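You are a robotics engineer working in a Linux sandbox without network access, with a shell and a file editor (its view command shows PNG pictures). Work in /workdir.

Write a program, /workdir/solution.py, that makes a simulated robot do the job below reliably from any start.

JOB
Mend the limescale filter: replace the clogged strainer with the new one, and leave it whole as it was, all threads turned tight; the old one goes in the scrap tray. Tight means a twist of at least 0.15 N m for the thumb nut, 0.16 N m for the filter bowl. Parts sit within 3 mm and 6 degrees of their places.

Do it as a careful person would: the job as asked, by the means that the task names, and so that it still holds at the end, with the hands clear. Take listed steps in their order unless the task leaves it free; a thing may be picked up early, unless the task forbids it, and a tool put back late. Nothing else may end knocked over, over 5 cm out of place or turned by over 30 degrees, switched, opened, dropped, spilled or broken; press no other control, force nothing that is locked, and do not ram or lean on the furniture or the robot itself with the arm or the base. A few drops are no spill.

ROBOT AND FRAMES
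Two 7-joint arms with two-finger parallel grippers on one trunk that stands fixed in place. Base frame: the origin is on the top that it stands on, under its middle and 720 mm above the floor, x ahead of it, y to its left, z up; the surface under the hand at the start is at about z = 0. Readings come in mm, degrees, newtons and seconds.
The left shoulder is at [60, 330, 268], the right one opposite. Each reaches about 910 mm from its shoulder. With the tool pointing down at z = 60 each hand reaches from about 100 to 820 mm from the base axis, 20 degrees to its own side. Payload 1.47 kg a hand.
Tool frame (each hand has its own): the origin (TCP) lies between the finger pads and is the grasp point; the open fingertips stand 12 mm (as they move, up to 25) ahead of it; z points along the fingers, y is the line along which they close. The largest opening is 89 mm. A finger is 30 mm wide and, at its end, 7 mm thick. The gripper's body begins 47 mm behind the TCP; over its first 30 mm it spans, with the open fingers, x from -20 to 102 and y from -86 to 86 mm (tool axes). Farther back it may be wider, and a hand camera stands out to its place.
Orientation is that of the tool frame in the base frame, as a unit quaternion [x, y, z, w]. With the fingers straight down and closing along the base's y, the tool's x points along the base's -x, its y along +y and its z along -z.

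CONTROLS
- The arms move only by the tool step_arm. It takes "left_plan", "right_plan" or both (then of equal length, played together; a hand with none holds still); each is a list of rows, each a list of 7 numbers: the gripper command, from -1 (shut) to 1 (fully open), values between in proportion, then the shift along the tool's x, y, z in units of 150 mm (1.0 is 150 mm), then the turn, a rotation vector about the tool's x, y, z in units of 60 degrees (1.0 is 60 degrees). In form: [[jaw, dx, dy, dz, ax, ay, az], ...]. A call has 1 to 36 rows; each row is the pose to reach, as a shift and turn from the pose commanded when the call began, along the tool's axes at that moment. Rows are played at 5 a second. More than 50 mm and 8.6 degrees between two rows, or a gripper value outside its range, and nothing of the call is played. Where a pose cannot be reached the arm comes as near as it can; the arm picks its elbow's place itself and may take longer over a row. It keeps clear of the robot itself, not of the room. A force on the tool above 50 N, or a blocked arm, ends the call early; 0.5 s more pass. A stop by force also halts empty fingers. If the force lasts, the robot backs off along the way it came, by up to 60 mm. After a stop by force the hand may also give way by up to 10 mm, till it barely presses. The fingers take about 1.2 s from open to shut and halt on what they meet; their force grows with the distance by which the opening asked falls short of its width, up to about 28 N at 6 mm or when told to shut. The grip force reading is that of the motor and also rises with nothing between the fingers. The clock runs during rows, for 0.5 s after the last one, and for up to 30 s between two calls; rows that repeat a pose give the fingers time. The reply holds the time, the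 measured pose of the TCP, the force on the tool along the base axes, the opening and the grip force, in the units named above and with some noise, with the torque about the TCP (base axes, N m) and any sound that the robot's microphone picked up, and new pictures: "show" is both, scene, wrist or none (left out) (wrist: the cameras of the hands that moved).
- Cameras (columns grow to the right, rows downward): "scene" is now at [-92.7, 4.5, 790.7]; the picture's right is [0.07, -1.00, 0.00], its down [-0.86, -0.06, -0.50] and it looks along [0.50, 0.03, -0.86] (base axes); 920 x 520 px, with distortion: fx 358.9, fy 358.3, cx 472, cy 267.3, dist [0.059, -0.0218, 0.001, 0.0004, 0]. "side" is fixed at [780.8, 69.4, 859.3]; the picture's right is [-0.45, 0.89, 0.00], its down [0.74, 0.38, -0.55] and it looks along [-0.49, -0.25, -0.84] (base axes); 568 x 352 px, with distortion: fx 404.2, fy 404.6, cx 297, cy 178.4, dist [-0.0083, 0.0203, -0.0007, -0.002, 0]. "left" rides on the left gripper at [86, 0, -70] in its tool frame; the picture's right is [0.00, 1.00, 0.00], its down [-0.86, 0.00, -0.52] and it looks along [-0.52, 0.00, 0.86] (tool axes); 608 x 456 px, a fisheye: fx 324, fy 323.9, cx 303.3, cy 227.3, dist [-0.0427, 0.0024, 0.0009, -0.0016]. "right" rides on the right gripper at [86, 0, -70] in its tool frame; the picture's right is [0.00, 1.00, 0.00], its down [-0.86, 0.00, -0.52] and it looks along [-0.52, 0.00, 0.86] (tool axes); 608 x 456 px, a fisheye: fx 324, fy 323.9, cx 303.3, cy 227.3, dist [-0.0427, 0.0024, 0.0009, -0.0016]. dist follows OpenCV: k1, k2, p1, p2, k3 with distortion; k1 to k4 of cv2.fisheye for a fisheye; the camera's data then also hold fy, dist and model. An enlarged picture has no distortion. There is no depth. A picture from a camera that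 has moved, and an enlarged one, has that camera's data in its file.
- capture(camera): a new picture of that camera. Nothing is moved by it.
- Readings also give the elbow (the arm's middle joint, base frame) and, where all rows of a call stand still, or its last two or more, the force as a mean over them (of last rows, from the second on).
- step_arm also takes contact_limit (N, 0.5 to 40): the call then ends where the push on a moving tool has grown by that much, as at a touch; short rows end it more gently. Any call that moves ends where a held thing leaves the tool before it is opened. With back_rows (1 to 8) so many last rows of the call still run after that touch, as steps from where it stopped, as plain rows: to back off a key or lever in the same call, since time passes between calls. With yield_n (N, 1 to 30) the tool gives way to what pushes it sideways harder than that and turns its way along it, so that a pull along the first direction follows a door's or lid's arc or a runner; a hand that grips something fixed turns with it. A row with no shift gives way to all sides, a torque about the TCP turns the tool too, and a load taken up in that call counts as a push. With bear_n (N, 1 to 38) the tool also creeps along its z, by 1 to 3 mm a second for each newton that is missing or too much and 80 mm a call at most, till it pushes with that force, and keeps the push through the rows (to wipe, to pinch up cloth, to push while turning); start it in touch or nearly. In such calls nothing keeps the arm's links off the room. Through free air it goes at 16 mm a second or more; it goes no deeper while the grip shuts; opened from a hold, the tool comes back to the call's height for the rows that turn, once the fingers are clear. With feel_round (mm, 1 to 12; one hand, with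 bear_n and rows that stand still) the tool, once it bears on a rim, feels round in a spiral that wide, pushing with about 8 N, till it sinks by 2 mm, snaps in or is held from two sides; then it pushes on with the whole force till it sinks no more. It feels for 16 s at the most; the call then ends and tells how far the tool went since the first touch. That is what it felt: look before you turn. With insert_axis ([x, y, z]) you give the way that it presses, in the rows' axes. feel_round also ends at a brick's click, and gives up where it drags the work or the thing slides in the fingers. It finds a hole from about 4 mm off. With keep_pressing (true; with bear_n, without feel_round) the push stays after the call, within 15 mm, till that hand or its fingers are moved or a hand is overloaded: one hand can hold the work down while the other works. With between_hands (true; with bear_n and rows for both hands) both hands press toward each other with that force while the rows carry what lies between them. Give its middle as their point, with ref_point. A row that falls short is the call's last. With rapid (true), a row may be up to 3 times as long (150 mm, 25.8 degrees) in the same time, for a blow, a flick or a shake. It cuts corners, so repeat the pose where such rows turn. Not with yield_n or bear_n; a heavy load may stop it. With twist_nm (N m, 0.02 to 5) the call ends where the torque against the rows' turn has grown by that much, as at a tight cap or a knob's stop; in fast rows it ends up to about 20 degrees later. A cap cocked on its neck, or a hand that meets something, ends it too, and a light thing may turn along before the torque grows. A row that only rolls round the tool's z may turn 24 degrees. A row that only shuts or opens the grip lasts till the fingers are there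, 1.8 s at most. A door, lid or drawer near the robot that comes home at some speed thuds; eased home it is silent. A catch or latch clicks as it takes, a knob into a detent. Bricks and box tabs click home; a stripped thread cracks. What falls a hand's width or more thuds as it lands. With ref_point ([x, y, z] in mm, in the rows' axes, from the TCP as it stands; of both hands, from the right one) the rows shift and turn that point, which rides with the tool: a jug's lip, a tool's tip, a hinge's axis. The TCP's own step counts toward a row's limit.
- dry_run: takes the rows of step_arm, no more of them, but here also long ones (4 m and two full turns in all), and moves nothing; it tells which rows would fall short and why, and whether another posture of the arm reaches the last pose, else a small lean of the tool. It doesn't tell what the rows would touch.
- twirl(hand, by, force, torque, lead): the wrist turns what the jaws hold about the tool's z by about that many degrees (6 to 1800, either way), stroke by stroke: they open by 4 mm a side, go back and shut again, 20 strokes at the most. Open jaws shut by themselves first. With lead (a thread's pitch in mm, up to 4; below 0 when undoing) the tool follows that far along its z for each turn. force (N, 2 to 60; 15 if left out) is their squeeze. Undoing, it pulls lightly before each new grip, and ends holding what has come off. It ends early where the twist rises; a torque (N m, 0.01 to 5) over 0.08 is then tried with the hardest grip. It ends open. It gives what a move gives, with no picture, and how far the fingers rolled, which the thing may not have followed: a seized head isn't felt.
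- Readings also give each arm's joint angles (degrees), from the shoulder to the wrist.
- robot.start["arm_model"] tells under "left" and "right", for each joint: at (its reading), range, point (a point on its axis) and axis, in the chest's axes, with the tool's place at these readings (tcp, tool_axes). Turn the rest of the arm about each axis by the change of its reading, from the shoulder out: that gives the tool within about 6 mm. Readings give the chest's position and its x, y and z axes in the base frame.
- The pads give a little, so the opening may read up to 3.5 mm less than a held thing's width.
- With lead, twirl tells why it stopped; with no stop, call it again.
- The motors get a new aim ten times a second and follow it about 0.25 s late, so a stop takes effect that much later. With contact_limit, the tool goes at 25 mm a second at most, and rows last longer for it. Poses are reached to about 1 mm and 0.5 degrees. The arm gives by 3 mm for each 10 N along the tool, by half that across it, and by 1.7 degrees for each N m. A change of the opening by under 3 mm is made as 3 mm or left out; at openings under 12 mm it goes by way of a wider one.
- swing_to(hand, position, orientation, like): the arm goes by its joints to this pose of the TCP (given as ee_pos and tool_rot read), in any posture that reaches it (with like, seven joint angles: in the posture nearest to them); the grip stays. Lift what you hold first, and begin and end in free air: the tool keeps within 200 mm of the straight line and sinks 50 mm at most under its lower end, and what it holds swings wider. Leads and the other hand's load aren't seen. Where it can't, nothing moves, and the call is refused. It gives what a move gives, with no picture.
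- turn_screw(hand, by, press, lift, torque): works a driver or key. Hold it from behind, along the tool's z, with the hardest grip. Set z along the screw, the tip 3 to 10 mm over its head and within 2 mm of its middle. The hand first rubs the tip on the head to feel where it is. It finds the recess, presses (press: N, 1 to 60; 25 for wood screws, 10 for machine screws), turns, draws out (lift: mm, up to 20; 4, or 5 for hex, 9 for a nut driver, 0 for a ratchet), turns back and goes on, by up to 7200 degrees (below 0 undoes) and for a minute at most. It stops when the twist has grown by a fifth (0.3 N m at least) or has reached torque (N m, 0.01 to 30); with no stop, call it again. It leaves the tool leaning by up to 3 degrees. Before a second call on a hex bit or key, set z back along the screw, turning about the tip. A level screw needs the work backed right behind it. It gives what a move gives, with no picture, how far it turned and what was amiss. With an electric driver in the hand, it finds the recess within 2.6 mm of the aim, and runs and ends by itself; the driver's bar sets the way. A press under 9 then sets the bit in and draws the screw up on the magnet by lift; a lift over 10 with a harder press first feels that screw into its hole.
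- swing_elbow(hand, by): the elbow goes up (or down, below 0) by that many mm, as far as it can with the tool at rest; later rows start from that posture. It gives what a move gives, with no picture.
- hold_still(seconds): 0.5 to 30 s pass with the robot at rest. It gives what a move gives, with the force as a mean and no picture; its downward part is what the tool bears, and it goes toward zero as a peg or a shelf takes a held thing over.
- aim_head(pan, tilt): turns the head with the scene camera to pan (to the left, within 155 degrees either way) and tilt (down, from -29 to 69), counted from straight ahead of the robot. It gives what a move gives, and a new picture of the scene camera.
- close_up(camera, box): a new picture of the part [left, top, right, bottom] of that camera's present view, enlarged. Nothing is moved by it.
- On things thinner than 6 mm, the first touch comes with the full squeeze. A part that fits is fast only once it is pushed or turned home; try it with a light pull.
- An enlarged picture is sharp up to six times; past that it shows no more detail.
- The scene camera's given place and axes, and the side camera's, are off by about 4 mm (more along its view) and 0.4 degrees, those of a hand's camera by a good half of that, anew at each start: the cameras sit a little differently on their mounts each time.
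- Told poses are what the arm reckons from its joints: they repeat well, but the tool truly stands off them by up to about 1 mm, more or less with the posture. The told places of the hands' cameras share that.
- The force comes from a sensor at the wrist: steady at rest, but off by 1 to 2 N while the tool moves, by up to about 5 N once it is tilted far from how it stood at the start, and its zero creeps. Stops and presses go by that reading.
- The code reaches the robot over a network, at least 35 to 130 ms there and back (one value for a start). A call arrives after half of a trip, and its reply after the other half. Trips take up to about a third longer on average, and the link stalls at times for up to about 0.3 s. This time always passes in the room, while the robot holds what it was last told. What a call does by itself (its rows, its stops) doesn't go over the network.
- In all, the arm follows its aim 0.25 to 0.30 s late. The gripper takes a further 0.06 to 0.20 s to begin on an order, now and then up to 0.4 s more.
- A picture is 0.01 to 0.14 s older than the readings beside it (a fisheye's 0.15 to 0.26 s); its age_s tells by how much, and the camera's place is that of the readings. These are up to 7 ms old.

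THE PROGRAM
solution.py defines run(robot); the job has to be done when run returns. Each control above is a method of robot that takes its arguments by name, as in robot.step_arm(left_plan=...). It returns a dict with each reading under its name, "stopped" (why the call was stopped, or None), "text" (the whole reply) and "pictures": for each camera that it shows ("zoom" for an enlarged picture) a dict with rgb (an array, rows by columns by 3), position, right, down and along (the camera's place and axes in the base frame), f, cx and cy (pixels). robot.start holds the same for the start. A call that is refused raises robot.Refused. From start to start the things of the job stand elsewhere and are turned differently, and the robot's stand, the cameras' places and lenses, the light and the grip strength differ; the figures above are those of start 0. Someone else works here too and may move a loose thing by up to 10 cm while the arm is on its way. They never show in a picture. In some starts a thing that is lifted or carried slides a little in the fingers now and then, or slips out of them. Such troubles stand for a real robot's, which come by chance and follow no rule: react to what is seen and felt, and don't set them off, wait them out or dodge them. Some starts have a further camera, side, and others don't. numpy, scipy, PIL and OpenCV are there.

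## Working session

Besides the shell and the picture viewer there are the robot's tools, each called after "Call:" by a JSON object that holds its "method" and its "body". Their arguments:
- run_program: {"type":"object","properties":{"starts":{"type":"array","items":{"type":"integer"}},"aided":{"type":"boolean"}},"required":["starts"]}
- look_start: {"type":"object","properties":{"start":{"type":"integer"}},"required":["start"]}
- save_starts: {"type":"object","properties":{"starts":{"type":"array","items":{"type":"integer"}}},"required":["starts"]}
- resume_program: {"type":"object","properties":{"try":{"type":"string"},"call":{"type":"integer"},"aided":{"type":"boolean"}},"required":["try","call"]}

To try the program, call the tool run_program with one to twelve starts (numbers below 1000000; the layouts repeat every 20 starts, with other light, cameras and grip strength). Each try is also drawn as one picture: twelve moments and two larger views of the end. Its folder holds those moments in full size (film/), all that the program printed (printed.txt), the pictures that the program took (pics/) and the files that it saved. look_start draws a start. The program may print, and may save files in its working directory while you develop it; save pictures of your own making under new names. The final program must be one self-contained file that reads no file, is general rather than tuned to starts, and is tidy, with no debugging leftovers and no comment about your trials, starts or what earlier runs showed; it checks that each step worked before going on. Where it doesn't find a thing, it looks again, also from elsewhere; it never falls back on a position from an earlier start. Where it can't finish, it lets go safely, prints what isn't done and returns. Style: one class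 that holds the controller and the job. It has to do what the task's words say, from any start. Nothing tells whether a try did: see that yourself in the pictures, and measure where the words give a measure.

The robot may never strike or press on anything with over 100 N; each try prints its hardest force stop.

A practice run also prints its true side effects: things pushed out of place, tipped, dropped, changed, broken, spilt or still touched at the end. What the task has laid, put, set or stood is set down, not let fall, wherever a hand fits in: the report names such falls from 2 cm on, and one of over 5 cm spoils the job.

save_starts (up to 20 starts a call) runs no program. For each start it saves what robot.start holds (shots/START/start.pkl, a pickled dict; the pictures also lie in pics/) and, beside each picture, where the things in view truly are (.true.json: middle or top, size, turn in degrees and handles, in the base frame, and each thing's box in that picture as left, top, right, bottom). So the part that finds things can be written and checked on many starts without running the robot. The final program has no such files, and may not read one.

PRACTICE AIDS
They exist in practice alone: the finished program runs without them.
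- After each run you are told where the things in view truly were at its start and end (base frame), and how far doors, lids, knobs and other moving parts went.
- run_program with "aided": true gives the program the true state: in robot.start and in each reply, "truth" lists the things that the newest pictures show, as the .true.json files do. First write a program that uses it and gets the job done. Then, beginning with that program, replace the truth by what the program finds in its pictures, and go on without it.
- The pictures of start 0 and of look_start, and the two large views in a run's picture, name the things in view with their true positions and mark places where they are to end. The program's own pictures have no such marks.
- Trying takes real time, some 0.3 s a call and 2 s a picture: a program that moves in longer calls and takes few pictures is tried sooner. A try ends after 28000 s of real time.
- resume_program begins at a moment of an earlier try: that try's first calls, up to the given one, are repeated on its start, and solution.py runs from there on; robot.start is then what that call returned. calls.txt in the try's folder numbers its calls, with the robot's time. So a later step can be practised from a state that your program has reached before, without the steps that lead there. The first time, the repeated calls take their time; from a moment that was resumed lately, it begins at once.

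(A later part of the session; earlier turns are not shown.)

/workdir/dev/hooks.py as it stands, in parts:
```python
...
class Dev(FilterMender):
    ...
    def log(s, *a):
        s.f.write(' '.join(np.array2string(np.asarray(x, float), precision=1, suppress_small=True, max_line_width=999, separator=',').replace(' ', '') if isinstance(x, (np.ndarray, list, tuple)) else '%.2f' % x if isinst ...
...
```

```bash
cd /workdir && cat dev/hooks.py dev/mk.sh dev/show.py dev/sum.py; cat /tmp/ed.py; ls runs | tail -30
```

```text
import sys, pickle, time, traceback
class Dev(FilterMender):
    def __init__(s, robot):
        s.f = open('log.txt', 'w'); s.rec = open('rec.pkl', 'wb'); s.n = 0; s.npic = 0; s.tr = {}; s.seen = {}; s.inhand = None
        super().__init__(robot)
    def log(s, *a):
        s.f.write(' '.join(np.array2string(np.asarray(x, float), precision=1, suppress_small=True, max_line_width=999, separator=',').replace(' ', '') if isinstance(x, (np.ndarray, list, tuple)) else '%.2f' % x if isinstance(x, float) else str(x) for x in a) + '\n'); s.f.flush()
    def who(s):
        f = sys._getframe(2); names = []
        while f and f.f_code.co_name not in ('attempt', 'mend'):
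            if f.f_code.co_name not in ('call', 'play', 'go', 'to_height', 'stand_over', '<listcomp>', '<genexpr>') and f.f_code.co_name not in names: names.append(f.f_code.co_name)
            f = f.f_back
        return '<'.join(names[:2])
    def call(s, control, **k):
        r = super().call(control, **k); s.n += 1
        for p in r['pictures'].values(): s.npic += 1; p['n'] = s.npic
        if s.hand + '_ee_pos' in r:
            extra = [l for l in r['text'].split('\n') if not l.startswith(('left', 'right', 'chest', 'head', 'time', 'stopped'))]
            s.log(s.n, 'M', s.who(), 't%.0f' % r['time'], s.measured_pose(), 'F', s.read('contact_force'), 'Mz', float(s.read('moment')[2]), 'g', s.read('finger_gap'), 'el', s.read('elbow').round(), (r['stopped'] or '').replace('stopped in row', 'STOP')[:90], *extra)
        for t in [t for t in r.get('truth', ()) if 'yaw' in t]:
            n = t['name']; s.tr[n] = t; v = np.array([*(t.get('centre') or t['top']), t['yaw'], t.get('tilt', 0)])
            if s.held and s.held.name == n and s.grips(s.held):
                o = np.r_[(v[:3] - s.read('ee_pos')) @ s.tool_axes(), v[4] - abs(s.measured_pose()[4])]
                if s.inhand is None or s.inhand[0] != n or np.abs(o - s.inhand[1]).max() > 2.2:
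                    s.log(s.n, 'H' if s.inhand is None or s.inhand[0] != n else 'SLIDE', n, o); s.inhand = (n, o)
                s.seen[n] = v
            elif n not in s.seen or np.abs(v - s.seen[n])[[0, 1, 2, 4] + [3] * (n == 'filter head')].max() > 2.5:
                if n in s.seen: s.log(s.n, 'MOVED', n, s.seen[n], v)
                s.seen[n] = v
        if not s.held: s.inhand = None
        return r
    def reaches(s, *goals):
        r = s.robot.dry_run(**s.plan(s.path(goals, 100, 40, 40))); s.n += 1; ok = 'fall short' not in r['text']
        if not ok: s.log(s.n, 'SHORT', s.who(), s.path(goals, 100, 40, 40)[-1], r['text'].split('(', 1)[-1][:90])
        return ok
    def keep(s, kind, picture, **k):
        pickle.dump(dict(kind=kind, call=s.n, pic={a: b for a, b in picture.items() if a not in ('rgb', 'gaps', 'colours')}, truth=dict(s.tr), scale=s.scale, tcp=s.read('ee_pos'), R=s.tool_axes(), axis=s.axis, bare=s.bare[::7].astype(np.float32), **k), s.rec); s.rec.flush()
    def fit(s, picture, outline, origin, shift, **k):
        t = time.process_time(); r = super().fit(picture, outline, origin, shift, **k)
        part = next((p for p in s.parts if p.outline is outline), None); n = part.name if part else 'filter head'; e = ''
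        if n in s.tr: e = r.point - s.tr[n]['centre'] - [0, 0, part.height / 2 if part else -60]
        s.log(s.n, 'FIT', s.who(), n, 'match', float(r.match), r.point, 'tilt', r.tilt, 'err', e, 'cpu', time.process_time() - t)
        s.keep('fit', picture, name=n, who=s.who(), outline=outline, origin=origin, shift=shift, k=k, result=vars(r)); return r
    def fit_part(s, picture, part, *a, **k):
        r = super().fit_part(picture, part, *a, **k)
        if not r: s.log(s.n, 'REJECT', part.name)
        return r
    def locate(s, picture, look, middle, half, *a):
        r = super().locate(picture, look, middle, half, *a)
        s.log(s.n, 'LOC', s.who(), look[0][0], *[x for sc, p in r[:2] for x in (float(sc), p)])
        s.keep('locate', picture, look=look, middle=middle, half=half, result=r); return r
    def attempt(s, step, *a):
        def run_step(*a):
            s.log(s.n, 'STEP', step.__name__, *[p.name for p in a], 't%.0f' % s.state['time'])
            try: return step(*a)
            except Exception as e: s.log(s.n, 'TROUBLE', repr(e)); raise
        r = super().attempt(run_step, *a)
        if step.__name__ == 'calibrate': s.log(s.n, 'CAL', s.hand, s.mount, float(s.scale * 100), s.axis)
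        return r
def run(robot):
    d = Dev(robot)
    try: d.mend()
    except Exception: d.log('CRASH', traceback.format_exc()); raise
    d.log('END', 't%.0f' % d.state['time'], *[x for n, t in d.tr.items() for x in (n.split()[0][:3] + n.split()[1][:2], [*(t.get('centre') or t['top']), t['yaw'], t.get('tilt', 0)])])
#!/bin/bash
cd /workdir && cat dev/main.py dev/hooks.py > solution.py && python -c "import ast;ast.parse(open('solution.py').read())" && awk 'length>100{print FILENAME": "FNR" too long"}' dev/main.py
import sys,glob,re
sys.path.insert(0,'dev'); from sum import short
d=glob.glob('runs/%s*start%s'%(sys.argv[1],sys.argv[2]))[0]; a,b=int(sys.argv[3]),int(sys.argv[4]); pat=sys.argv[5] if len(sys.argv)>5 else ''
for l in open(d+'/log.txt'):
    w=l.split(' ')
    if w[0].isdigit() and a<=int(w[0])<=b and re.search(pat,l): print(short(l))
import sys,re,glob,os
def short(l):
    l=re.sub(r' el \[[^\]]*\]','',l.rstrip()); l=re.sub(r' cpu [\d.]+','',l); l=re.sub(r'STOP (\d+) \((left|right) hand\): (.{0,26}).*',r'STOP \3',l); l=l.replace('fit_part<','')
    return l[:150]
if __name__=='__main__':
  for d in sorted(glob.glob('runs/%s*'%sys.argv[1]),key=lambda d:int(d.split('start')[1].split('_')[0])):
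    if not os.path.exists(d+'/log.txt'): continue
    L=open(d+'/log.txt').read().split('\n'); print('==',d)
    tw={};step=''
    for l in L:
        w=l.split(' ')
        if len(w)<2: continue
        if w[0] in('END','CRASH'): w=['']+w
        if w[1]=='STEP': step=' '.join(w[2:5])
        if w[1] in('TROUBLE','SLIDE','MOVED','CRASH','CAL'): print('  ',short(l),'|',step[:16])
        if w[1]=='SHORT': tw.setdefault('      SHORT '+step[:14],[]).append(w[0])
        if 'is_tight' in l: tw.setdefault(step,[]).append(l.split(' Mz ')[1].split()[0])
        if w[1]=='END':
            print('  ',*[k[6:]+':'+','.join(v) for k,v in tw.items()])
            D=dict(zip(w[3::2],w[4::2]))
            try:
                import numpy as np
                D={k:np.array(eval(v)) for k,v in D.items()}; h=D['filhe']
                print('   END',w[0],w[2],'head',h[[0,1,3]].round(),'z',[float(D[k][2]) for k in('newst','spadi','carca','sofca','thunu','filbo')],'yaw nut/bowl',[round((D[k][3]-h[3]+180)%360-180) for k in('thunu','filbo')],'old',(D['clost'][:3]-D['filsc'][:3]).round())
            except Exception as e: print('  ',l[:200])
import re
class Ed:
    def __init__(s,p='/workdir/dev/main.py'): s.p=p; s.t=open(p).read()
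    def rep(s,a,b,n=1):
        assert s.t.count(a)==n,(s.t.count(a),a); s.t=s.t.replace(a,b)
    def fn(s,name,new):
        m=re.search(r'(    @staticmethod\n)?    def %s\(.*?(?=\n    (def |@staticmethod|# ---)|\n\ndef run)'%name,s.t,re.S); assert m,name
        s.t=s.t[:m.start()]+(new.strip('\n')+'\n' if new.strip() else '')+s.t[m.end()+(not new.strip()):]
    def save(s): open(s.p,'w').write(s.t)
011_start4
011_start5
011_start6
011_start7
011_start8
011_start9
012_start5
013_start5
014_start5
015_start5
016_start1
016_start10
016_start13
016_start14
016_start15
016_start2
016_start5
016_start9
017_start12
017_start16
017_start17
017_start18
017_start19
017_start20
017_start23
017_start31
017_start4
017_start6
017_start7
017_start8
```

```bash
cd /workdir && for s in 4 19 12; do echo == $s; n=$(grep 'STEP refit filter bowl' runs/017_start$s/log.txt | head -1 | cut -d' ' -f1); python dev/show.py 017 $s $((n+8)) $((n+50)) | grep -v SHORT | grep -v 'set_jaws' | cut -c1-170 | head -48; done
```

```text
== 4
369 M take<refit t515 [325.9,-285.4,158.6,24.5,0.4] F [0.1,-0.4,-1.] Mz -0.01 g 35.1
369 H filter bowl [-0.2,-0.3,69.6,-0.4]
370 FIT sight_held filter bowl match 0.94 [325.4,-285.6,146.8] tilt [0.,0.5] err [-0.6,-0.6,-0.3]
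370 FIT sight_held filter bowl match 0.94 [325.4,-285.6,146.8] tilt [0.,0.5] err [-0.6,-0.6,-0.3]
372 M travel<lower_onto_filter t519 [365.2,-113.3,261.8,50.3,0.1] F [0.1,-0.5,-0.8] Mz -0.01 g 35.1
373 FIT sight_axis<lower_onto_filter filter head match 0.69 [365.,-115.,0.] tilt [-0.,0.] err [0.,-1.,0.]
374 FIT sight_held filter bowl match 0.95 [364.8,-114.,249.9] tilt [0.,0.2] err [-0.2,0.,-0.2]
374 FIT sight_held filter bowl match 0.95 [364.7,-114.1,249.9] tilt [0.,0.1] err [-0.3,-0.1,-0.3]
375 M lower_onto_filter<refit t522 [365.2,-114.2,256.6,50.3,0.] F [-0.3,-0.3,-0.9] Mz -0.01 g 35.1
376 M lower_onto_filter<refit t526 [365.6,-114.1,160.3,50.4,0.2] F [-0.6,2.,0.] Mz -0.01 g 35.1 STOP the force on the tool chan
377 FIT sight_held filter bowl match 1.00 [365.3,-114.5,148.5] tilt [-0.,-0.6] err [0.3,-0.5,0.4]
377 FIT sight_held filter bowl match 1.00 [365.3,-114.5,148.5] tilt [-0.,-0.6] err [0.3,-0.5,0.4]
379 M screw<tighten t530 [365.3,-114.9,159.3,-114.8,0.2] F [-3.9,-0.3,3.8] Mz 0.03 g 35.1
382 M regrip<tighten t535 [365.5,-115.1,157.5,185.6,-0.1] F [0.3,-0.1,0.] Mz -0.01 g 48.5
385 M screw<tighten t542 [365.4,-114.,156.,-114.6,0.1] F [-1.4,1.3,4.] Mz 0.03 g 35.5
385 H filter bowl [0.1,0.3,68.,-0.1]
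388 M regrip<tighten t547 [365.8,-115.1,155.9,185.8,-0.4] F [0.8,1.3,4.6] Mz -0.05 g 48.8
391 M screw<tighten t552 [365.4,-114.,156.1,-113.9,-0.2] F [-3.7,2.8,8.8] Mz 0.03 g 35.5
391 H filter bowl [0.4,0.5,69.1,-0.2]
394 M regrip<tighten t558 [365.4,-115.1,155.6,185.2,-0.4] F [-2.5,0.7,7.] Mz -0.04 g 48.8
397 M screw<tighten t567 [365.,-113.7,156.2,-65.9,-0.1] F [-5.2,1.9,12.3] Mz 0.02 g 35.5
397 H filter bowl [0.4,0.,68.2,-0.1]
398 M screw<tighten t569 [365.7,-113.9,155.9,-114.7,-0.3] F [-3.3,2.8,11.3] Mz 0.02 g 35.5
401 M regrip<tighten t575 [365.5,-114.,154.9,184.8,-0.2] F [-3.4,1.6,12.8] Mz -0.03 g 50.
404 M screw<tighten t584 [365.2,-113.7,156.,-65.8,-0.1] F [-8.3,0.7,19.] Mz 0.02 g 35.5
404 H filter bowl [0.7,-0.7,68.,-0.1]
405 M screw<tighten t586 [365.7,-113.6,155.8,-114.7,-0.2] F [-6.,0.8,18.3] Mz 0.01 g 35.5
408 M regrip<tighten t592 [365.3,-114.6,155.6,185.2,-0.2] F [-5.9,0.6,17.7] Mz -0.06 g 46.6
411 M screw<tighten t602 [365.2,-113.8,155.6,-65.8,0.1] F [-7.,2.5,21.4] Mz 0.01 g 35.5
411 H filter bowl [0.4,-0.6,67.6,-0.1]
== 19
367 M travel<outlooks t542 [180.,35.,270.1,-137.7,0.3] F [-0.2,0.2,-0.4] Mz -0.01 g 50.4
368 LOC find_on_table<take pale 0.59 [252.,25.,0.] 0.33 [444.,165.,0.]
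369 FIT find_on_table filter bowl match 0.92 [251.,26.2,117.3] tilt [-0.,-0.] err [-0.,-0.8,1.2]
371 M travel<hover t545 [251.,26.4,179.6,-133.,-0.] F [0.3,0.,-0.1] Mz 0.00 g 50.4
372 FIT hover filter bowl match 1.00 [251.6,26.5,116.] tilt [0.,0.] err [0.6,-0.5,-0.1]
374 M grasp<take t547 [251.3,26.2,148.6,-132.5,-0.1] F [0.2,0.1,0.] Mz 0.00 g 50.4
375 M grasp<take t549 [251.9,26.2,128.5,-132.5,-0.1] F [0.,-0.1,-0.2] Mz 0.00 g 50.4
377 M take<refit t552 [251.3,26.4,158.6,-132.5,-0.] F [-0.3,-0.1,-1.2] Mz -0.01 g 35.1
377 H filter bowl [-0.2,0.5,70.6,-0.]
378 FIT sight_held filter bowl match 0.92 [251.6,26.7,145.7] tilt [0.,0.1] err [0.6,-0.3,-0.4]
378 FIT sight_held filter bowl match 0.92 [251.6,26.7,145.7] tilt [-0.,0.] err [0.6,-0.3,-0.4]
380 M travel<lower_onto_filter t556 [302.9,-78.6,263.7,-134.1,-0.2] F [-0.3,-0.1,-0.9] Mz -0.01 g 35.1
381 FIT sight_axis<lower_onto_filter filter head match 0.62 [301.7,-78.,0.] tilt [-0.,0.] err [0.7,-1.,0.]
382 FIT sight_held filter bowl match 0.83 [303.,-78.2,250.7] tilt [-0.,-0.3] err [1.,-0.2,-0.4]
382 FIT sight_held filter bowl match 0.83 [303.,-78.2,250.7] tilt [-0.,-0.2] err [1.,-0.2,-0.4]
383 M lower_onto_filter<refit t558 [301.7,-78.3,257.6,-134.1,-0.2] F [0.1,0.2,-1.1] Mz -0.01 g 35.1
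384 M lower_onto_filter<refit t563 [301.5,-77.9,160.5,-134.,-0.3] F [2.3,-1.,-1.5] Mz -0.01 g 35.1 STOP the force on the tool chan
385 FIT sight_held filter bowl match 0.88 [302.5,-77.1,147.4] tilt [0.,0.1] err [1.5,-0.1,-0.7]
385 FIT sight_held filter bowl match 0.88 [302.8,-76.9,147.1] tilt [-0.,0.6] err [1.8,0.1,-1.1]
387 M screw<tighten t566 [301.5,-77.7,160.1,-209.2,0.1] F [1.7,5.,2.8] Mz 0.04 g 35.1
390 M regrip<tighten t571 [301.5,-78.3,158.4,90.6,-0.2] F [0.,0.,-0.3] Mz -0.01 g 48.3
393 M screw<tighten t577 [302.9,-77.9,156.9,-209.4,-0.1] F [0.6,4.3,4.7] Mz 0.02 g 35.7
393 H filter bowl [1.8,-0.9,68.9,-0.1]
396 M regrip<tighten t583 [301.2,-78.9,156.,90.9,0.3] F [-0.8,0.3,0.4] Mz -0.01 g 48.3
399 M screw<tighten t588 [303.,-78.5,155.4,-209.,-0.4] F [2.8,1.5,3.3] Mz 0.02 g 35.1
399 H filter bowl [2.4,-0.5,68.4,-0.4]
402 M regrip<tighten t593 [300.6,-79.,155.4,90.6,0.2] F [0.5,-1.2,2.4] Mz -0.04 g 48.3
405 M screw<tighten t598 [303.2,-78.5,154.8,-209.2,-0.2] F [6.,0.6,7.1] Mz 0.02 g 35.7
405 H filter bowl [2.4,-0.7,68.8,-0.2]
408 M regrip<tighten t603 [301.8,-80.4,155.,90.3,-0.1] F [2.1,-1.4,5.4] Mz -0.06 g 48.9
== 12
365 M take<refit t494 [309.7,-239.9,158.5,49.8,0.2] F [0.2,0.2,-1.5] Mz -0.01 g 35.5
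365 H filter bowl [0.6,-0.5,70.5,-0.2]
366 FIT sight_held filter bowl match 0.94 [309.8,-239.9,146.] tilt [0.,0.8] err [-0.2,-0.9,-0.2]
366 FIT sight_held filter bowl match 0.95 [309.8,-239.8,146.1] tilt [-0.,0.6] err [-0.2,-0.8,-0.1]
368 M travel<lower_onto_filter t498 [380.7,-80.,262.8,67.6,0.1] F [0.,0.,-1.1] Mz -0.01 g 35.5
369 FIT sight_axis<lower_onto_filter filter head match 0.55 [381.4,-80.9,0.] tilt [0.,-0.] err [0.4,-0.9,0.]
370 FIT sight_held filter bowl match 0.91 [381.1,-79.6,250.7] tilt [-0.,-0.2] err [0.1,-0.6,-0.5]
370 FIT sight_held filter bowl match 0.91 [381.1,-79.6,250.7] tilt [-0.,-0.2] err [0.1,-0.6,-0.5]
371 M lower_onto_filter<refit t501 [381.5,-81.3,256.4,68.1,-0.] F [0.1,-0.1,-1.3] Mz 0.00 g 35.5
372 M lower_onto_filter<refit t505 [380.8,-80.2,161.,68.3,0.1] F [-1.5,2.1,-0.6] Mz 0.03 g 35.2 STOP the force on the tool chan
373 FIT sight_held filter bowl match 0.92 [381.2,-79.8,148.7] tilt [-0.,-0.4] err [0.2,0.2,0.5]
373 FIT sight_held filter bowl match 0.92 [381.2,-79.8,148.7] tilt [-0.,-0.4] err [0.2,0.2,0.5]
375 M screw<tighten t509 [381.1,-79.7,160.,-111.8,-0.] F [0.,4.3,1.1] Mz 0.04 g 35.2
378 M regrip<tighten t514 [381.8,-81.9,158.2,188.,-0.2] F [0.1,0.,-0.6] Mz -0.01 g 48.3
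381 M screw<tighten t520 [381.3,-79.5,156.8,-112.2,-0.3] F [-2.,4.5,4.5] Mz 0.04 g 35.5
381 H filter bowl [1.,0.2,68.8,-0.3]
384 M regrip<tighten t525 [382.,-82.5,155.4,187.6,-0.3] F [1.3,0.3,2.2] Mz -0.02 g 48.3
387 M screw<tighten t530 [381.4,-79.3,155.5,-111.9,-0.] F [-0.2,7.1,4.9] Mz 0.04 g 35.5
387 H filter bowl [0.8,0.1,68.5,0.]
390 M regrip<tighten t536 [383.1,-82.7,155.2,187.6,-0.4] F [1.5,1.8,4.2] Mz -0.04 g 48.8
393 M screw<tighten t545 [380.4,-78.2,155.6,-62.7,0.] F [-5.9,8.4,7.6] Mz 0.03 g 35.5
393 H filter bowl [1.9,0.3,68.6,0.]
394 M screw<tighten t547 [381.8,-78.5,155.3,-111.8,-0.2] F [-0.5,8.7,5.8] Mz 0.02 g 35.5
397 M regrip<tighten t552 [383.8,-83.6,154.6,187.1,-0.4] F [0.9,1.,5.5] Mz -0.02 g 48.3
400 M screw<tighten t562 [380.2,-78.,155.6,-63.3,-0.2] F [-8.5,10.5,11.5] Mz 0.02 g 35.5
400 H filter bowl [2.3,0.2,68.6,-0.2]
401 M screw<tighten t564 [382.2,-78.1,155.,-112.4,-0.3] F [-3.3,10.5,10.] Mz 0.01 g 35.5
404 M regrip<tighten t569 [385.3,-83.1,155.,187.2,-0.8] F [1.2,3.8,10.2] Mz -0.06 g 48.8
407 M screw<tighten t579 [379.9,-77.5,155.8,-63.1,-1.] F [-11.6,12.1,16.6] Mz 0.01 g 35.2
407 H filter bowl [4.,0.,68.7,-1.]
```

```bash
cd /workdir && for d in runs/016_start* runs/017_start{6,7,16,17,18,20,31}; do s=${d##*start}; r=${d:5:3}; echo == $r $s; n=$(grep 'STEP refit filter bowl' $d/log.txt | head -1 | cut -d' ' -f1); python dev/show.py $r $s $((n+8)) $((n+70)) 'M (screw|lower_onto|regrip)' | tail -n +2 | awk '{print $1,substr($3,1,6),$5,$7,$9,$12}' | head -7; done
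```

```text
== 016 1
376 lower_ [245.1,146.4,160.3,129.,-0.] [0.4,-0.2,0.4] 0.00 STOP
378 screw< [245.1,146.7,159.1,-81.2,0.1] [-0.1,-1.1,4.2] 0.02 
381 regrip [244.9,146.6,157.8,219.2,-0.3] [0.3,-0.4,0.4] -0.01 
384 screw< [245.,146.5,155.5,-81.1,0.2] [-0.3,-0.7,0.] -0.04 
387 regrip [244.6,146.8,156.9,219.3,-0.1] [0.2,0.,0.3] -0.01 
390 screw< [244.9,146.,154.9,-80.9,0.] [1.3,-0.2,0.3] 0.03 
393 regrip [245.2,147.4,155.6,219.,-0.1] [-0.3,-0.2,0.2] 0.00 
== 016 10
389 lower_ [296.6,-77.1,161.7,1.9,0.5] [0.6,0.1,-0.7] -0.02 STOP
391 screw< [295.6,-77.,160.1,-103.1,0.3] [-2.7,-1.2,3.4] 0.01 
394 regrip [297.2,-77.8,159.4,197.2,-0.5] [0.,0.,-0.2] -0.01 
397 screw< [295.8,-76.4,157.8,-103.1,-0.2] [-3.3,1.5,2.9] 0.02 
400 regrip [296.2,-77.6,156.5,197.4,-0.3] [-0.2,0.,-0.2] 0.00 
403 screw< [295.5,-76.4,155.2,-102.9,0.] [-2.2,3.1,0.2] 0.01 
406 regrip [296.2,-78.3,155.6,196.9,-0.1] [-0.1,0.2,-0.1] -0.01 
== 016 13
419 lower_ [215.5,143.6,160.2,206.8,0.2] [-0.1,0.2,0.7] 0.01 STOP
421 screw< [215.8,143.2,158.9,-48.3,-0.2] [0.5,0.3,0.5] -0.04 STOP
430 regrip [215.4,143.4,158.9,221.8,0.2] [0.1,0.4,0.2] -0.01 stops
433 screw< [215.9,143.6,157.5,-78.2,-0.2] [0.,-1.,0.2] -0.01 stops
436 regrip [216.,143.2,157.2,221.9,0.3] [0.1,0.2,0.2] -0.01 stops
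439 screw< [215.6,143.9,155.7,-78.1,-0.1] [0.1,-0.6,0.3] 0.03 stops
442 regrip [215.8,143.5,155.3,222.1,0.3] [-0.3,0.7,0.] 0.00 stops
== 016 14
376 lower_ [216.,126.,161.5,175.8,-0.2] [-0.1,-0.2,1.] -0.02 STOP
378 screw< [216.8,125.2,160.,-78.9,-0.1] [2.,-2.6,1.5] 0.01 
381 regrip [215.4,126.7,159.1,221.7,-0.] [0.2,0.2,0.5] -0.01 
384 screw< [216.8,125.3,157.2,-79.1,0.1] [2.7,-2.9,0.3] 0.01 
387 regrip [216.3,126.4,157.4,221.5,-0.] [0.2,0.6,0.3] -0.01 
390 screw< [216.6,125.8,156.1,-79.,0.] [4.6,-0.4,0.2] 0.02 
393 regrip [216.7,126.7,156.1,221.3,-0.2] [0.3,0.2,0.4] -0.01 
== 016 15
376 lower_ [417.3,-70.5,160.,65.9,0.1] [1.3,-0.4,0.7] -0.02 STOP
378 screw< [417.,-70.5,158.8,-114.,0.] [2.3,-1.2,4.3] 0.02 
381 regrip [415.9,-70.3,156.8,186.3,0.2] [0.5,-0.4,0.4] -0.02 
384 screw< [417.1,-71.,156.8,-114.,0.2] [2.4,0.1,2.6] -0.01 
387 regrip [416.2,-70.3,156.,186.4,0.1] [0.3,0.2,0.3] 0.00 
390 screw< [416.8,-71.2,155.,-114.1,0.1] [1.1,-1.1,3.6] 0.03 
393 regrip [416.4,-70.3,154.8,186.2,0.1] [0.8,-0.5,0.3] 0.00 
== 016 2
376 lower_ [357.2,-98.5,160.,67.7,-0.8] [0.5,0.,0.9] -0.02 STOP
378 screw< [357.6,-97.3,159.,-112.,-1.] [-1.2,-0.2,3.2] 0.03 
381 regrip [357.7,-97.2,158.3,188.,-0.1] [0.1,0.4,0.] 0.00 
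384 screw< [357.5,-98.,156.8,-112.,-0.1] [-2.,-3.5,5.6] 0.03 
387 regrip [357.8,-96.6,155.,188.1,-0.1] [-0.1,0.7,-0.3] -0.01 
390 screw< [357.9,-97.,154.8,-112.3,-0.2] [-0.8,-0.6,2.3] 0.03 
393 regrip [357.9,-97.1,154.,188.3,-0.2] [-0.5,0.4,0.] 0.00 
== 016 5
383 lower_ [213.5,126.2,161.4,206.3,0.2] [0.1,0.1,1.3] -0.01 STOP
385 screw< [214.1,126.1,160.,-78.8,0.2] [2.3,-2.2,2.9] 0.01 
388 regrip [213.2,127.6,159.1,221.8,-0.1] [0.,0.3,0.4] -0.01 
391 screw< [214.1,126.9,157.3,-78.9,-0.3] [2.1,-3.9,0.6] 0.01 
394 regrip [213.3,127.4,157.8,222.2,-0.] [0.2,0.2,0.6] -0.03 
397 screw< [213.9,126.3,156.3,-29.2,-0.1] [2.4,-2.8,0.6] 0.02 
398 screw< [214.,126.4,156.1,-78.4,-0.1] [2.2,-3.4,0.4] 0.02 
== 016 9
409 lower_ [217.3,131.4,160.7,-48.8,-0.1] [-0.4,-0.2,0.7] -0.01 STOP
411 screw< [217.2,131.4,160.6,-78.8,-0.2] [-1.4,-4.2,3.7] 0.03 
414 regrip [216.8,133.4,159.2,221.2,-0.1] [0.3,0.2,0.2] 0.00 
417 screw< [216.8,132.8,157.6,-78.7,-0.1] [1.1,-1.4,3.4] 0.04 
420 regrip [217.1,133.3,158.,221.5,-0.1] [0.4,0.6,0.5] -0.01 
423 screw< [216.9,133.1,156.4,-78.7,0.] [1.1,-0.6,3.] -0.01 
426 regrip [217.3,132.8,155.5,221.3,0.1] [0.6,0.7,0.5] 0.01 
== 017 6
376 lower_ [233.2,133.2,161.5,-20.8,0.] [0.2,0.4,0.3] 0.00 STOP
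379 screw< [233.2,133.1,161.2,-80.8,-0.2] [1.8,1.7,2.5] 0.05 
382 regrip [232.4,132.6,157.8,220.1,0.1] [0.,0.,-0.2] 0.00 
385 screw< [233.6,132.9,157.,-50.9,-0.] [0.6,0.4,0.4] 0.01 STOP
394 regrip [233.5,133.3,157.5,219.8,0.1] [0.3,0.,-0.3] 0.00 stops
397 screw< [233.1,133.,155.7,-80.5,-0.3] [0.,-0.6,-0.3] 0.00 stops
400 regrip [232.9,132.9,155.7,219.8,-0.] [0.2,0.1,-0.2] 0.00 stops
== 017 7
374 lower_ [325.4,-33.9,161.6,168.2,-0.1] [-0.1,-0.1,0.8] 0.00 STOP
377 screw< [325.4,-33.9,160.,-102.1,0.2] [-2.1,-3.5,4.2] 0.03 
380 regrip [326.7,-33.4,158.8,198.4,-0.1] [-0.3,0.3,0.2] 0.01 
383 screw< [325.6,-32.8,157.,-101.9,0.] [-2.7,0.3,0.9] 0.02 
386 regrip [326.4,-33.,157.4,198.6,-0.1] [-0.2,0.3,0.] 0.01 
389 screw< [325.7,-32.8,155.7,-101.8,-0.1] [-1.6,2.9,-0.1] 0.02 
392 regrip [326.3,-33.3,155.4,198.3,-0.] [-0.3,0.3,-0.1] 0.01 
== 017 16
368 lower_ [345.8,-1.5,160.5,49.4,0.1] [0.3,0.1,1.1] -0.01 STOP
371 screw< [345.7,-1.8,159.7,-100.9,0.2] [-1.,-3.7,3.6] 0.04 
374 regrip [345.3,-0.4,158.1,199.5,-0.1] [0.2,0.3,-0.1] 0.00 
377 screw< [345.6,-1.3,156.9,-100.5,0.1] [-1.1,-3.4,3.] 0.03 
380 regrip [345.6,0.4,155.3,199.2,-0.] [0.3,0.5,0.2] 0.00 
383 screw< [345.7,-0.6,154.8,-101.,-0.] [-0.9,-3.4,3.4] 0.01 
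386 regrip [344.6,-0.,153.5,199.3,-0.] [0.1,0.4,0.6] 0.00 
== 017 17
377 lower_ [404.6,-50.1,160.2,-20.6,-0.1] [0.1,-2.9,-2.] -0.01 STOP
380 screw< [405.1,-49.8,159.6,-110.9,-0.2] [1.2,-3.4,1.6] 0.04 
383 regrip [405.,-50.3,159.7,189.5,-0.] [0.9,-0.5,-0.3] 0.01 
386 screw< [405.,-50.,157.9,-110.7,0.1] [-0.5,-3.2,2.5] 0.04 
389 regrip [404.7,-49.5,156.2,189.4,-0.1] [0.7,-0.4,-0.3] -0.01 
392 screw< [404.9,-50.2,155.,-111.2,0.1] [0.9,-4.2,0.8] 0.04 
395 regrip [404.6,-49.6,156.,189.9,-0.] [0.7,-0.3,-0.3] -0.01 
== 017 18
402 lower_ [386.2,-101.5,160.7,65.,-0.2] [0.9,0.2,-1.6] 0.01 STOP
405 screw< [386.,-101.8,159.5,-114.7,-0.1] [-4.6,-2.,2.9] 0.02 
408 regrip [386.8,-102.2,158.1,184.8,-0.] [0.1,-0.2,0.2] -0.01 
411 screw< [386.4,-100.9,156.4,-115.2,-0.2] [-1.3,0.1,4.3] 0.03 
414 regrip [387.1,-102.1,155.,185.,-0.1] [-0.1,-0.7,0.2] -0.01 
417 screw< [386.5,-100.8,154.5,-115.4,-0.2] [0.2,5.1,2.1] 0.03 
420 regrip [386.5,-102.7,153.5,185.3,0.2] [-0.1,-0.9,0.2] -0.01 
== 017 20
482 lower_ [407.,-93.7,161.,-100.6,0.1] [0.9,0.3,-0.2] 0.03 STOP
485 screw< [406.9,-93.6,160.9,-115.7,0.1] [0.5,-0.8,2.1] 0.00 
488 regrip [407.2,-93.7,159.4,184.4,-0.] [0.9,0.7,-0.3] 0.01 
491 screw< [407.2,-93.1,157.9,-115.8,0.] [-1.1,-0.2,4.5] 0.04 
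494 regrip [407.8,-94.,156.4,184.6,-0.1] [0.9,0.8,-0.3] 0.01 
497 screw< [407.3,-92.5,155.6,-115.8,-0.1] [1.5,3.,2.] 0.05 
500 regrip [407.7,-94.1,155.1,184.4,-0.] [0.9,0.6,-0.2] 0.01 
== 017 31
378 lower_ [313.3,-90.2,163.9,-46.7,0.1] [-1.9,-0.5,0.9] 0.02 STOP
381 screw< [313.3,-90.2,163.6,-106.5,0.] [-5.1,1.9,3.] 0.04 
384 regrip [314.1,-91.6,158.4,193.7,0.] [-0.3,0.4,-0.2] 0.00 
387 screw< [313.5,-89.7,157.,-106.6,-0.] [-4.7,4.5,2.4] 0.04 
390 regrip [315.,-91.9,155.7,193.6,-0.1] [-0.4,0.4,-0.3] 0.01 
393 screw< [313.7,-88.7,155.4,-106.1,-0.3] [-3.4,6.,3.] 0.01 
396 regrip [315.,-92.3,154.1,193.4,0.] [-0.6,0.3,-0.3] 0.00 
```

```bash
cd /workdir && diff <(sed -n '/def regrip/,/def recover/p' dev/main_v2.py) <(sed -n '/def regrip/,/def recover/p' dev/main.py) | head -120; ls runs/017_start4; tail -30 runs/017_start4/printed.txt
```

```text
4c4,7
<         self.go([*self.axis[:2], None, None, 0], [None, None, None, self.roll_limit(-way)])
---
>         top = self.aim[2] - part.offset[2]
>         part.offset = np.array([0, 0, self.fingertip(2 * part.radius) - part.depth])
>         self.go([*self.axis[:2], top + part.offset[2], None, 0],
>                 [None, None, None, self.roll_limit(-way)])
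42,45c45,47
<         if part.place is None:
<             self.to_height(ROD_TOP + 8 + part.offset[2] + part.height, step=12, rest=1)
<         else:
<             self.to_height(self.aim[2] + 35, step=15, rest=1)
---
>         foot = ROD_TOP + 10 if part.place is None else part.place[2] + 30
>         if self.to_height(foot + part.height + part.offset[2], step=5, rest=1, contact_limit=8):
>             raise RuntimeError(f'the {part.name} is caught on something')
65a68,74
>     def check_hold(self, most_tilt):
>         """A part must sit straight in the fingers, and a threaded one in their middle."""
>         self.sight_held()
>         part = self.held
>         if abs(part.tilt) > most_tilt or part.pitch and abs(part.offset[0]) > 2.5:
>             raise RuntimeError(f'the {part.name} sits askew in the fingers')
> 
69,70c78
<         above = self.axis + [0, 0, ROD_TOP + 12 + max(part.height, 45)]
<         self.travel(self.pose_at(above, part.offset, part), rest=2)
---
>         self.stand_over(self.axis, self.safe_height())
72,77c80,82
<         self.sight_held()
<         if abs(part.tilt) > (1.5 if part.pitch else 8):
<             raise RuntimeError(f'the {part.name} sits askew in the fingers')
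<         lean = part.tilt if abs(part.tilt) > 0.7 else 0.0
<         tcp = self.axis + [0, 0, part.height] - self.attitude(self.aim[3], lean) @ part.offset
<         self.go([*tcp[:2], None, None, lean], [None, None, tcp[2] + ROD_TOP + 4], step=15, rest=2)
---
>         self.check_hold(2.0)
>         tcp = self.axis + [0, 0, part.height] - self.attitude(self.aim[3]) @ part.offset
>         self.go(tcp[:2], [None, None, tcp[2] + ROD_TOP + 8], step=15, rest=2)
88,89c93,98
<         """Screw the part, which rests on its thread, down until it is tight."""
<         turned = 0.0
---
>         """Screw the part, which rests on its thread, down until it is tight.
> 
>         Where it resists before it has made its turns, it has to do so in several grips running.
>         """
>         self.check_hold(3.5)
>         to_go, firm = 360.0 * part.turns, 0
93c102
<             if turned < 200:
---
>             if to_go > 360 * part.turns - 200:
96,99c105,108
<                 far = turned - by < 360 * part.turns - 200
<                 stopped = self.screw(part, by, roll=23.5 if far else 7, twist_nm=0.22)
<             turned += start - self.aim[3]
<             if stopped and self.is_tight():
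---
>                 stopped = self.screw(part, by, roll=23.5 if to_go + by > 100 else 7, twist_nm=0.2)
>             to_go -= start - self.aim[3]
>             firm = firm + 1 if stopped and self.is_tight() else 0
>             if firm > (0 if to_go < 30 else 2):
112c121
<         return np.median(twists) > 0.19
---
>         return sorted(twists)[-2] > 0.19
calls.txt
film
film.png
log.txt
pics
printed.txt
rec.pkl
solution.py
Trying again: the new strainer is not in its seat
Trying again: the filter bowl does not get tight
Trying again: the arm fell short of its pose
Trying again: the arm fell short of its pose
Trying again: the arm fell short of its pose
Trying again: the arm fell short of its pose
Stopped: the arm fell short of its pose. Not done: fit the filter bowl.
The hand could not be drawn clear: the arm fell short of its pose
```

```bash
cd /workdir && grep -h -i -E 'sound|crack|click|thud|heard' runs/017_start*/log.txt | cut -c1-260 | head; python dev/show.py 017 19 405 470 | grep -v SHORT | grep -v set_jaws | cut -c1-150 | head -40; sed -n '385,392p' runs/017_start4/calls.txt | cut -c1-300
```

```text
397 M travel<lower_onto_filter t585 [351.5,-189.3,268.1,158.5,0.1] F [0.,0.3,-0.6] Mz 0.01 g 0. el [-32.,-372.,548.] STOP 6 (right hand): the held thing left the tool; the commanded pose is now the measured  heard: thud
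405 M screw<tighten t598 [303.2,-78.5,154.8,-209.2,-0.2] F [6.,0.6,7.1] Mz 0.02 g 35.7
405 H filter bowl [2.4,-0.7,68.8,-0.2]
408 M regrip<tighten t603 [301.8,-80.4,155.,90.3,-0.1] F [2.1,-1.4,5.4] Mz -0.06 g 48.9
411 M screw<tighten t613 [304.4,-77.,155.2,-160.2,-0.2] F [5.1,6.6,11.3] Mz 0.02 g 35.1
411 H filter bowl [3.8,0.1,68.2,-0.2]
412 M screw<tighten t615 [304.2,-78.9,154.7,-209.2,-0.3] F [7.7,-0.6,8.8] Mz 0.02 g 35.1
415 M regrip<tighten t621 [300.7,-78.5,154.1,90.3,-0.] F [0.1,3.6,11.4] Mz -0.04 g 50.4
418 M screw<tighten t631 [303.5,-77.2,155.1,-160.4,-0.4] F [5.9,6.1,16.5] Mz 0.02 g 35.1
418 H filter bowl [3.,0.,68.1,-0.4]
419 M screw<tighten t633 [303.4,-78.7,154.8,-209.1,-0.3] F [6.8,4.1,15.1] Mz 0.00 g 35.1
422 M regrip<tighten t639 [300.5,-79.6,154.8,90.4,-0.2] F [2.1,-1.2,11.] Mz 0.02 g 47.7
425 M screw<tighten t648 [303.7,-77.2,155.,-160.2,-0.3] F [7.8,8.3,20.7] Mz 0.01 g 35.7
425 H filter bowl [3.2,0.2,68.,-0.3]
426 M screw<tighten t651 [303.8,-78.8,154.6,-209.3,-0.2] F [8.2,1.,15.9] Mz 0.02 g 35.7
429 M regrip<tighten t656 [299.8,-80.1,155.5,90.2,-0.4] F [3.,-0.6,15.8] Mz -0.06 g 45.9
432 M screw<tighten t666 [304.1,-77.1,155.1,-160.3,-0.5] F [9.8,7.9,24.2] Mz 0.03 g 35.1
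432 H filter bowl [3.8,0.3,68.1,-0.5]
433 M screw<tighten t668 [303.9,-79.2,154.6,-209.1,-0.4] F [11.3,1.4,20.8] Mz 0.02 g 35.1
436 M regrip<tighten t674 [300.8,-77.9,153.,90.4,0.2] F [2.8,6.,21.5] Mz -0.01 g 53.7
439 M screw<tighten t683 [302.3,-78.,155.,-160.2,-0.4] F [7.1,9.8,29.7] Mz 0.03 g 35.1
439 H filter bowl [1.6,0.4,68.,-0.4]
440 M screw<tighten t685 [302.2,-78.5,154.6,-209.1,-0.2] F [8.5,5.1,27.8] Mz -0.05 g 35.1
443 M regrip<tighten t691 [301.1,-77.6,151.8,90.6,-0.] F [5.9,3.6,18.7] Mz 0.03 g 56.1
446 M screw<tighten t700 [302.,-78.1,154.8,-160.5,-0.2] F [9.4,7.4,30.7] Mz 0.03 g 35.7
446 H filter bowl [1.2,0.5,68.8,-0.2]
447 M screw<tighten t702 [301.9,-78.3,154.5,-209.2,-0.2] F [9.4,7.2,29.6] Mz 0.02 g 35.7
450 M regrip<tighten t709 [301.5,-78.2,155.,90.5,-0.] F [3.2,6.9,29.5] Mz -0.06 g 47.7
451 TROUBLE RuntimeError('the filter bowl does not get tight')
452 M comes_off<recover t712 [301.9,-79.5,156.4,90.4,-0.2] F [4.4,3.3,25.] Mz -0.04 g 35.7
452 H filter bowl [1.8,-1.,68.4,-0.2]
453 M recover t715 [296.3,-76.4,244.9,90.2,0.6] F [-0.1,0.1,-17.1] Mz 0.00 g 35.7
453 MOVED filter head [301.,-77.,60.,-52.,0.] [294.,-74.,148.,-61.,1.]
453 MOVED new strainer [302.,-78.,45.,-119.,0.] [294.,-74.,133.,-129.,1.]
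453 MOVED spacer disc [302.,-78.,60.,-52.,0.] [294.,-75.,148.,-62.,1.]
453 MOVED carbon cartridge [302.,-78.,75.,-143.,0.] [294.,-75.,163.,-152.,1.]
453 MOVED softener cartridge [301.,-77.,97.,-58.,0.] [294.,-74.,185.,-67.,1.]
453 MOVED thumb nut [301.,-77.,114.,170.,0.] [295.,-75.,202.,160.,1.]
454 M comes_off<recover t716 [296.6,-76.5,248.5,90.2,0.7] F [-0.2,0.2,-17.2] Mz 0.00 g 35.7
454 MOVED filter head [294.,-74.,148.,-61.,1.] [297.,-74.,151.,-61.,1.]
454 MOVED new strainer [294.,-74.,133.,-129.,1.] [297.,-74.,136.,-129.,1.]
385 541.8 s step_arm
386 543.5 s step_arm
387 543.6 s dry_run
388 547.1 s step_arm
389 548.8 s step_arm
390 548.9 s dry_run
391 552.1 s step_arm
392 553.5 s step_arm
```

```bash
cd /workdir && grep -E '^(37[6-9]|38[0-9]|39[0-2]) ' runs/017_start4/log.txt | cut -c1-260
```

```text
376 M lower_onto_filter<refit t526 [365.6,-114.1,160.3,50.4,0.2] F [-0.6,2.,0.] Mz -0.01 g 35.1 el [37.,-324.,565.] STOP 20 (right hand): the force on the tool changed by as much as was asked; the commanded
377 FIT fit_part<sight_held filter bowl match 1.00 [365.3,-114.5,148.5] tilt [-0.,-0.6] err [0.3,-0.5,0.4] cpu 0.39
377 FIT fit_part<sight_held filter bowl match 1.00 [365.3,-114.5,148.5] tilt [-0.,-0.6] err [0.3,-0.5,0.4] cpu 0.25
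379 M screw<tighten t530 [365.3,-114.9,159.3,-114.8,0.2] F [-3.9,-0.3,3.8] Mz 0.03 g 35.1 el [23.,-300.,562.] 
380 M set_jaws<release t532 [365.2,-114.9,159.3,-115.,0.2] F [0.1,-0.4,0.1] Mz -0.01 g 48.5 el [23.,-300.,562.] 
382 M regrip<tighten t535 [365.5,-115.1,157.5,185.6,-0.1] F [0.3,-0.1,0.] Mz -0.01 g 48.5 el [49.,-340.,565.] 
383 M set_jaws<shut_on t537 [365.6,-114.5,157.7,185.2,-0.1] F [0.2,2.7,0.2] Mz 0.03 g 35.5 el [49.,-339.,565.] 
385 M screw<tighten t542 [365.4,-114.,156.,-114.6,0.1] F [-1.4,1.3,4.] Mz 0.03 g 35.5 el [25.,-301.,562.] 
385 H filter bowl [0.1,0.3,68.,-0.1]
386 M set_jaws<release t544 [365.5,-114.,155.9,-114.7,0.1] F [0.1,-0.4,0.1] Mz -0.01 g 48.5 el [25.,-301.,562.] 
388 M regrip<tighten t547 [365.8,-115.1,155.9,185.8,-0.4] F [0.8,1.3,4.6] Mz -0.05 g 48.8 el [48.,-340.,565.] 
389 M set_jaws<shut_on t549 [365.6,-114.4,157.7,185.6,-0.5] F [-1.8,1.5,8.2] Mz 0.00 g 35.5 el [48.,-340.,565.] 
391 M screw<tighten t552 [365.4,-114.,156.1,-113.9,-0.2] F [-3.7,2.8,8.8] Mz 0.03 g 35.5 el [24.,-302.,562.] 
391 H filter bowl [0.4,0.5,69.1,-0.2]
392 M set_jaws<release t554 [365.3,-114.,156.,-113.9,-0.2] F [-0.1,-0.1,0.] Mz -0.02 g 48.5 el [24.,-302.,562.] 
```

```bash
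cd /workdir && cat > /tmp/z1.py <<'E'
import sys,glob,re,numpy as np,collections
D=collections.defaultdict(list)
for r in sys.argv[1:]:
  for d in glob.glob('runs/%s*'%r):
    step=''
    for l in open(d+'/log.txt'):
        if ' STEP ' in l: step=l.split()[2]
        m=re.match(r'(\d+) FIT fit_part<find_in_filter (.*) match ([\d.]+) \[(.*?)\] tilt \[(.*?)\] err \[(.*?)\]',l)
        if m: D[(step,m[2])].append((float(m[3]),*eval(m[6]),d[5:],m[1]))
for k,v in D.items():
    a=np.array([x[:4] for x in v]); print(k,len(v),'match %.2f..%.2f'%(a[:,0].min(),a[:,0].max()),'z',np.sort(a[:,3]).round(1))
E
python /tmp/z1.py 017; echo; python /tmp/z1.py 016; grep -h -c 'slipped' runs/01[0167]*/printed.txt | tr '\n' ' '; grep -H 'slipped' runs/01[0167]*/printed.txt
```

```text
('lay_aside', 'filter bowl') 12 match 0.95..1.00 z [-0.1  0.   0.1  0.2  0.2  0.3  0.4  0.4  0.5  0.5  0.5  0.7]
('lay_aside', 'thumb nut') 12 match 0.79..0.91 z [-0.3 -0.   0.5  0.5  0.5  0.6  0.7  1.   1.1  1.2  1.2  1.2]
('lay_aside', 'softener cartridge') 12 match 0.65..0.79 z [0.1 0.3 0.5 0.5 0.6 0.8 0.8 0.8 1.1 1.1 1.3 1.7]
('lay_aside', 'carbon cartridge') 12 match 0.65..0.69 z [0.3 0.5 0.7 0.8 1.  1.1 1.1 1.3 1.4 1.5 1.6 2. ]
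('lay_aside', 'spacer disc') 12 match 0.58..0.71 z [0.3 0.9 0.9 1.2 1.4 1.4 1.4 1.6 1.8 2.  2.3 2.5]
('discard', 'clogged strainer') 12 match 0.59..0.71 z [1.4 1.5 1.5 1.7 1.8 2.3 2.3 2.4 2.6 2.9 3.  3.5]
('refit', 'new strainer') 36 match 0.58..0.71 z [1.2 1.2 1.6 1.7 1.8 2.1 2.2 2.2 2.4 2.5 2.5 2.5 2.6 2.9 2.9 3.1 3.2 3.2
 3.3 3.3 3.5 3.5 3.5 3.5 3.5 3.5 3.5 3.5 3.6 3.6 3.6 3.7 3.8 3.8 3.8 4. ]
('refit', 'spacer disc') 14 match 0.60..0.73 z [0.5 0.6 0.9 0.9 1.  1.1 1.1 1.9 2.1 2.2 2.4 3.6 3.6 3.8]
('refit', 'carbon cartridge') 14 match 0.63..0.71 z [-0.3  0.3  0.3  0.3  0.3  0.5  0.9  1.   1.   1.5  1.6  1.6  2.9  2.9]
('refit', 'softener cartridge') 11 match 0.68..0.81 z [0.2 0.3 0.4 0.5 0.5 0.5 0.7 0.8 0.9 1.1 1.2]
('refit', 'thumb nut') 11 match 0.76..0.93 z [0.2 0.4 0.6 0.7 0.8 1.  1.  1.1 1.2 1.3 1.6]
('refit', 'filter bowl') 10 match 0.44..1.00 z [-0.9 -0.3 -0.2 -0.2 -0.1  0.1  0.2  0.4  0.7  4.6]

('lay_aside', 'filter bowl') 8 match 0.91..0.98 z [-0.1 -0.1  0.4  0.5  0.5  0.6  0.7  0.7]
('lay_aside', 'thumb nut') 8 match 0.76..0.89 z [-0.8  0.2  0.3  0.4  0.5  0.5  0.8  1. ]
('lay_aside', 'softener cartridge') 8 match 0.62..0.81 z [-0.6 -0.1 -0.   0.5  0.5  0.8  1.   1.1]
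('lay_aside', 'carbon cartridge') 8 match 0.57..0.69 z [-0.6  0.1  0.3  0.6  0.7  0.8  0.9  1. ]
('lay_aside', 'spacer disc') 8 match 0.59..0.73 z [0.  0.4 0.4 0.5 0.8 0.9 1.2 1.3]
('discard', 'clogged strainer') 9 match 0.56..0.70 z [0.6 0.7 0.7 0.9 0.9 0.9 1.6 1.6 1.7]
('refit', 'new strainer') 9 match 0.39..0.72 z [-1.  -0.5  0.9  1.   1.   1.1  1.3  1.8  2. ]
('refit', 'spacer disc') 8 match 0.62..0.72 z [0.1 0.2 0.4 0.5 0.6 0.9 1.  1.2]
('refit', 'carbon cartridge') 8 match 0.54..0.74 z [-0.7  0.3  0.3  0.5  1.1  1.2  1.3  1.4]
('refit', 'softener cartridge') 8 match 0.67..0.79 z [-0.2 -0.1 -0.1  0.1  0.3  0.6  1.   1.3]
('refit', 'thumb nut') 8 match 0.81..0.99 z [-0.6  0.1  0.2  0.3  0.3  0.6  0.7  0.9]
('refit', 'filter bowl') 8 match 0.91..1.00 z [-0.5 -0.4 -0.3 -0.2 -0.   0.3  0.4  0.5]
0 0 0 0 0 0 0 0 0 0 0 1 0 0 0 0 0 0 0 0 1 0 0 0 0 0 1 1 0 0 0 0 0 runs/011_start8/printed.txt:Trying again: the thumb nut slipped out of the fingers
runs/016_start9/printed.txt:Trying again: the clogged strainer slipped out of the fingers
runs/017_start20/printed.txt:Trying again: the thumb nut slipped out of the fingers
runs/017_start23/printed.txt:Trying again: the filter bowl slipped out of the fingers
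```

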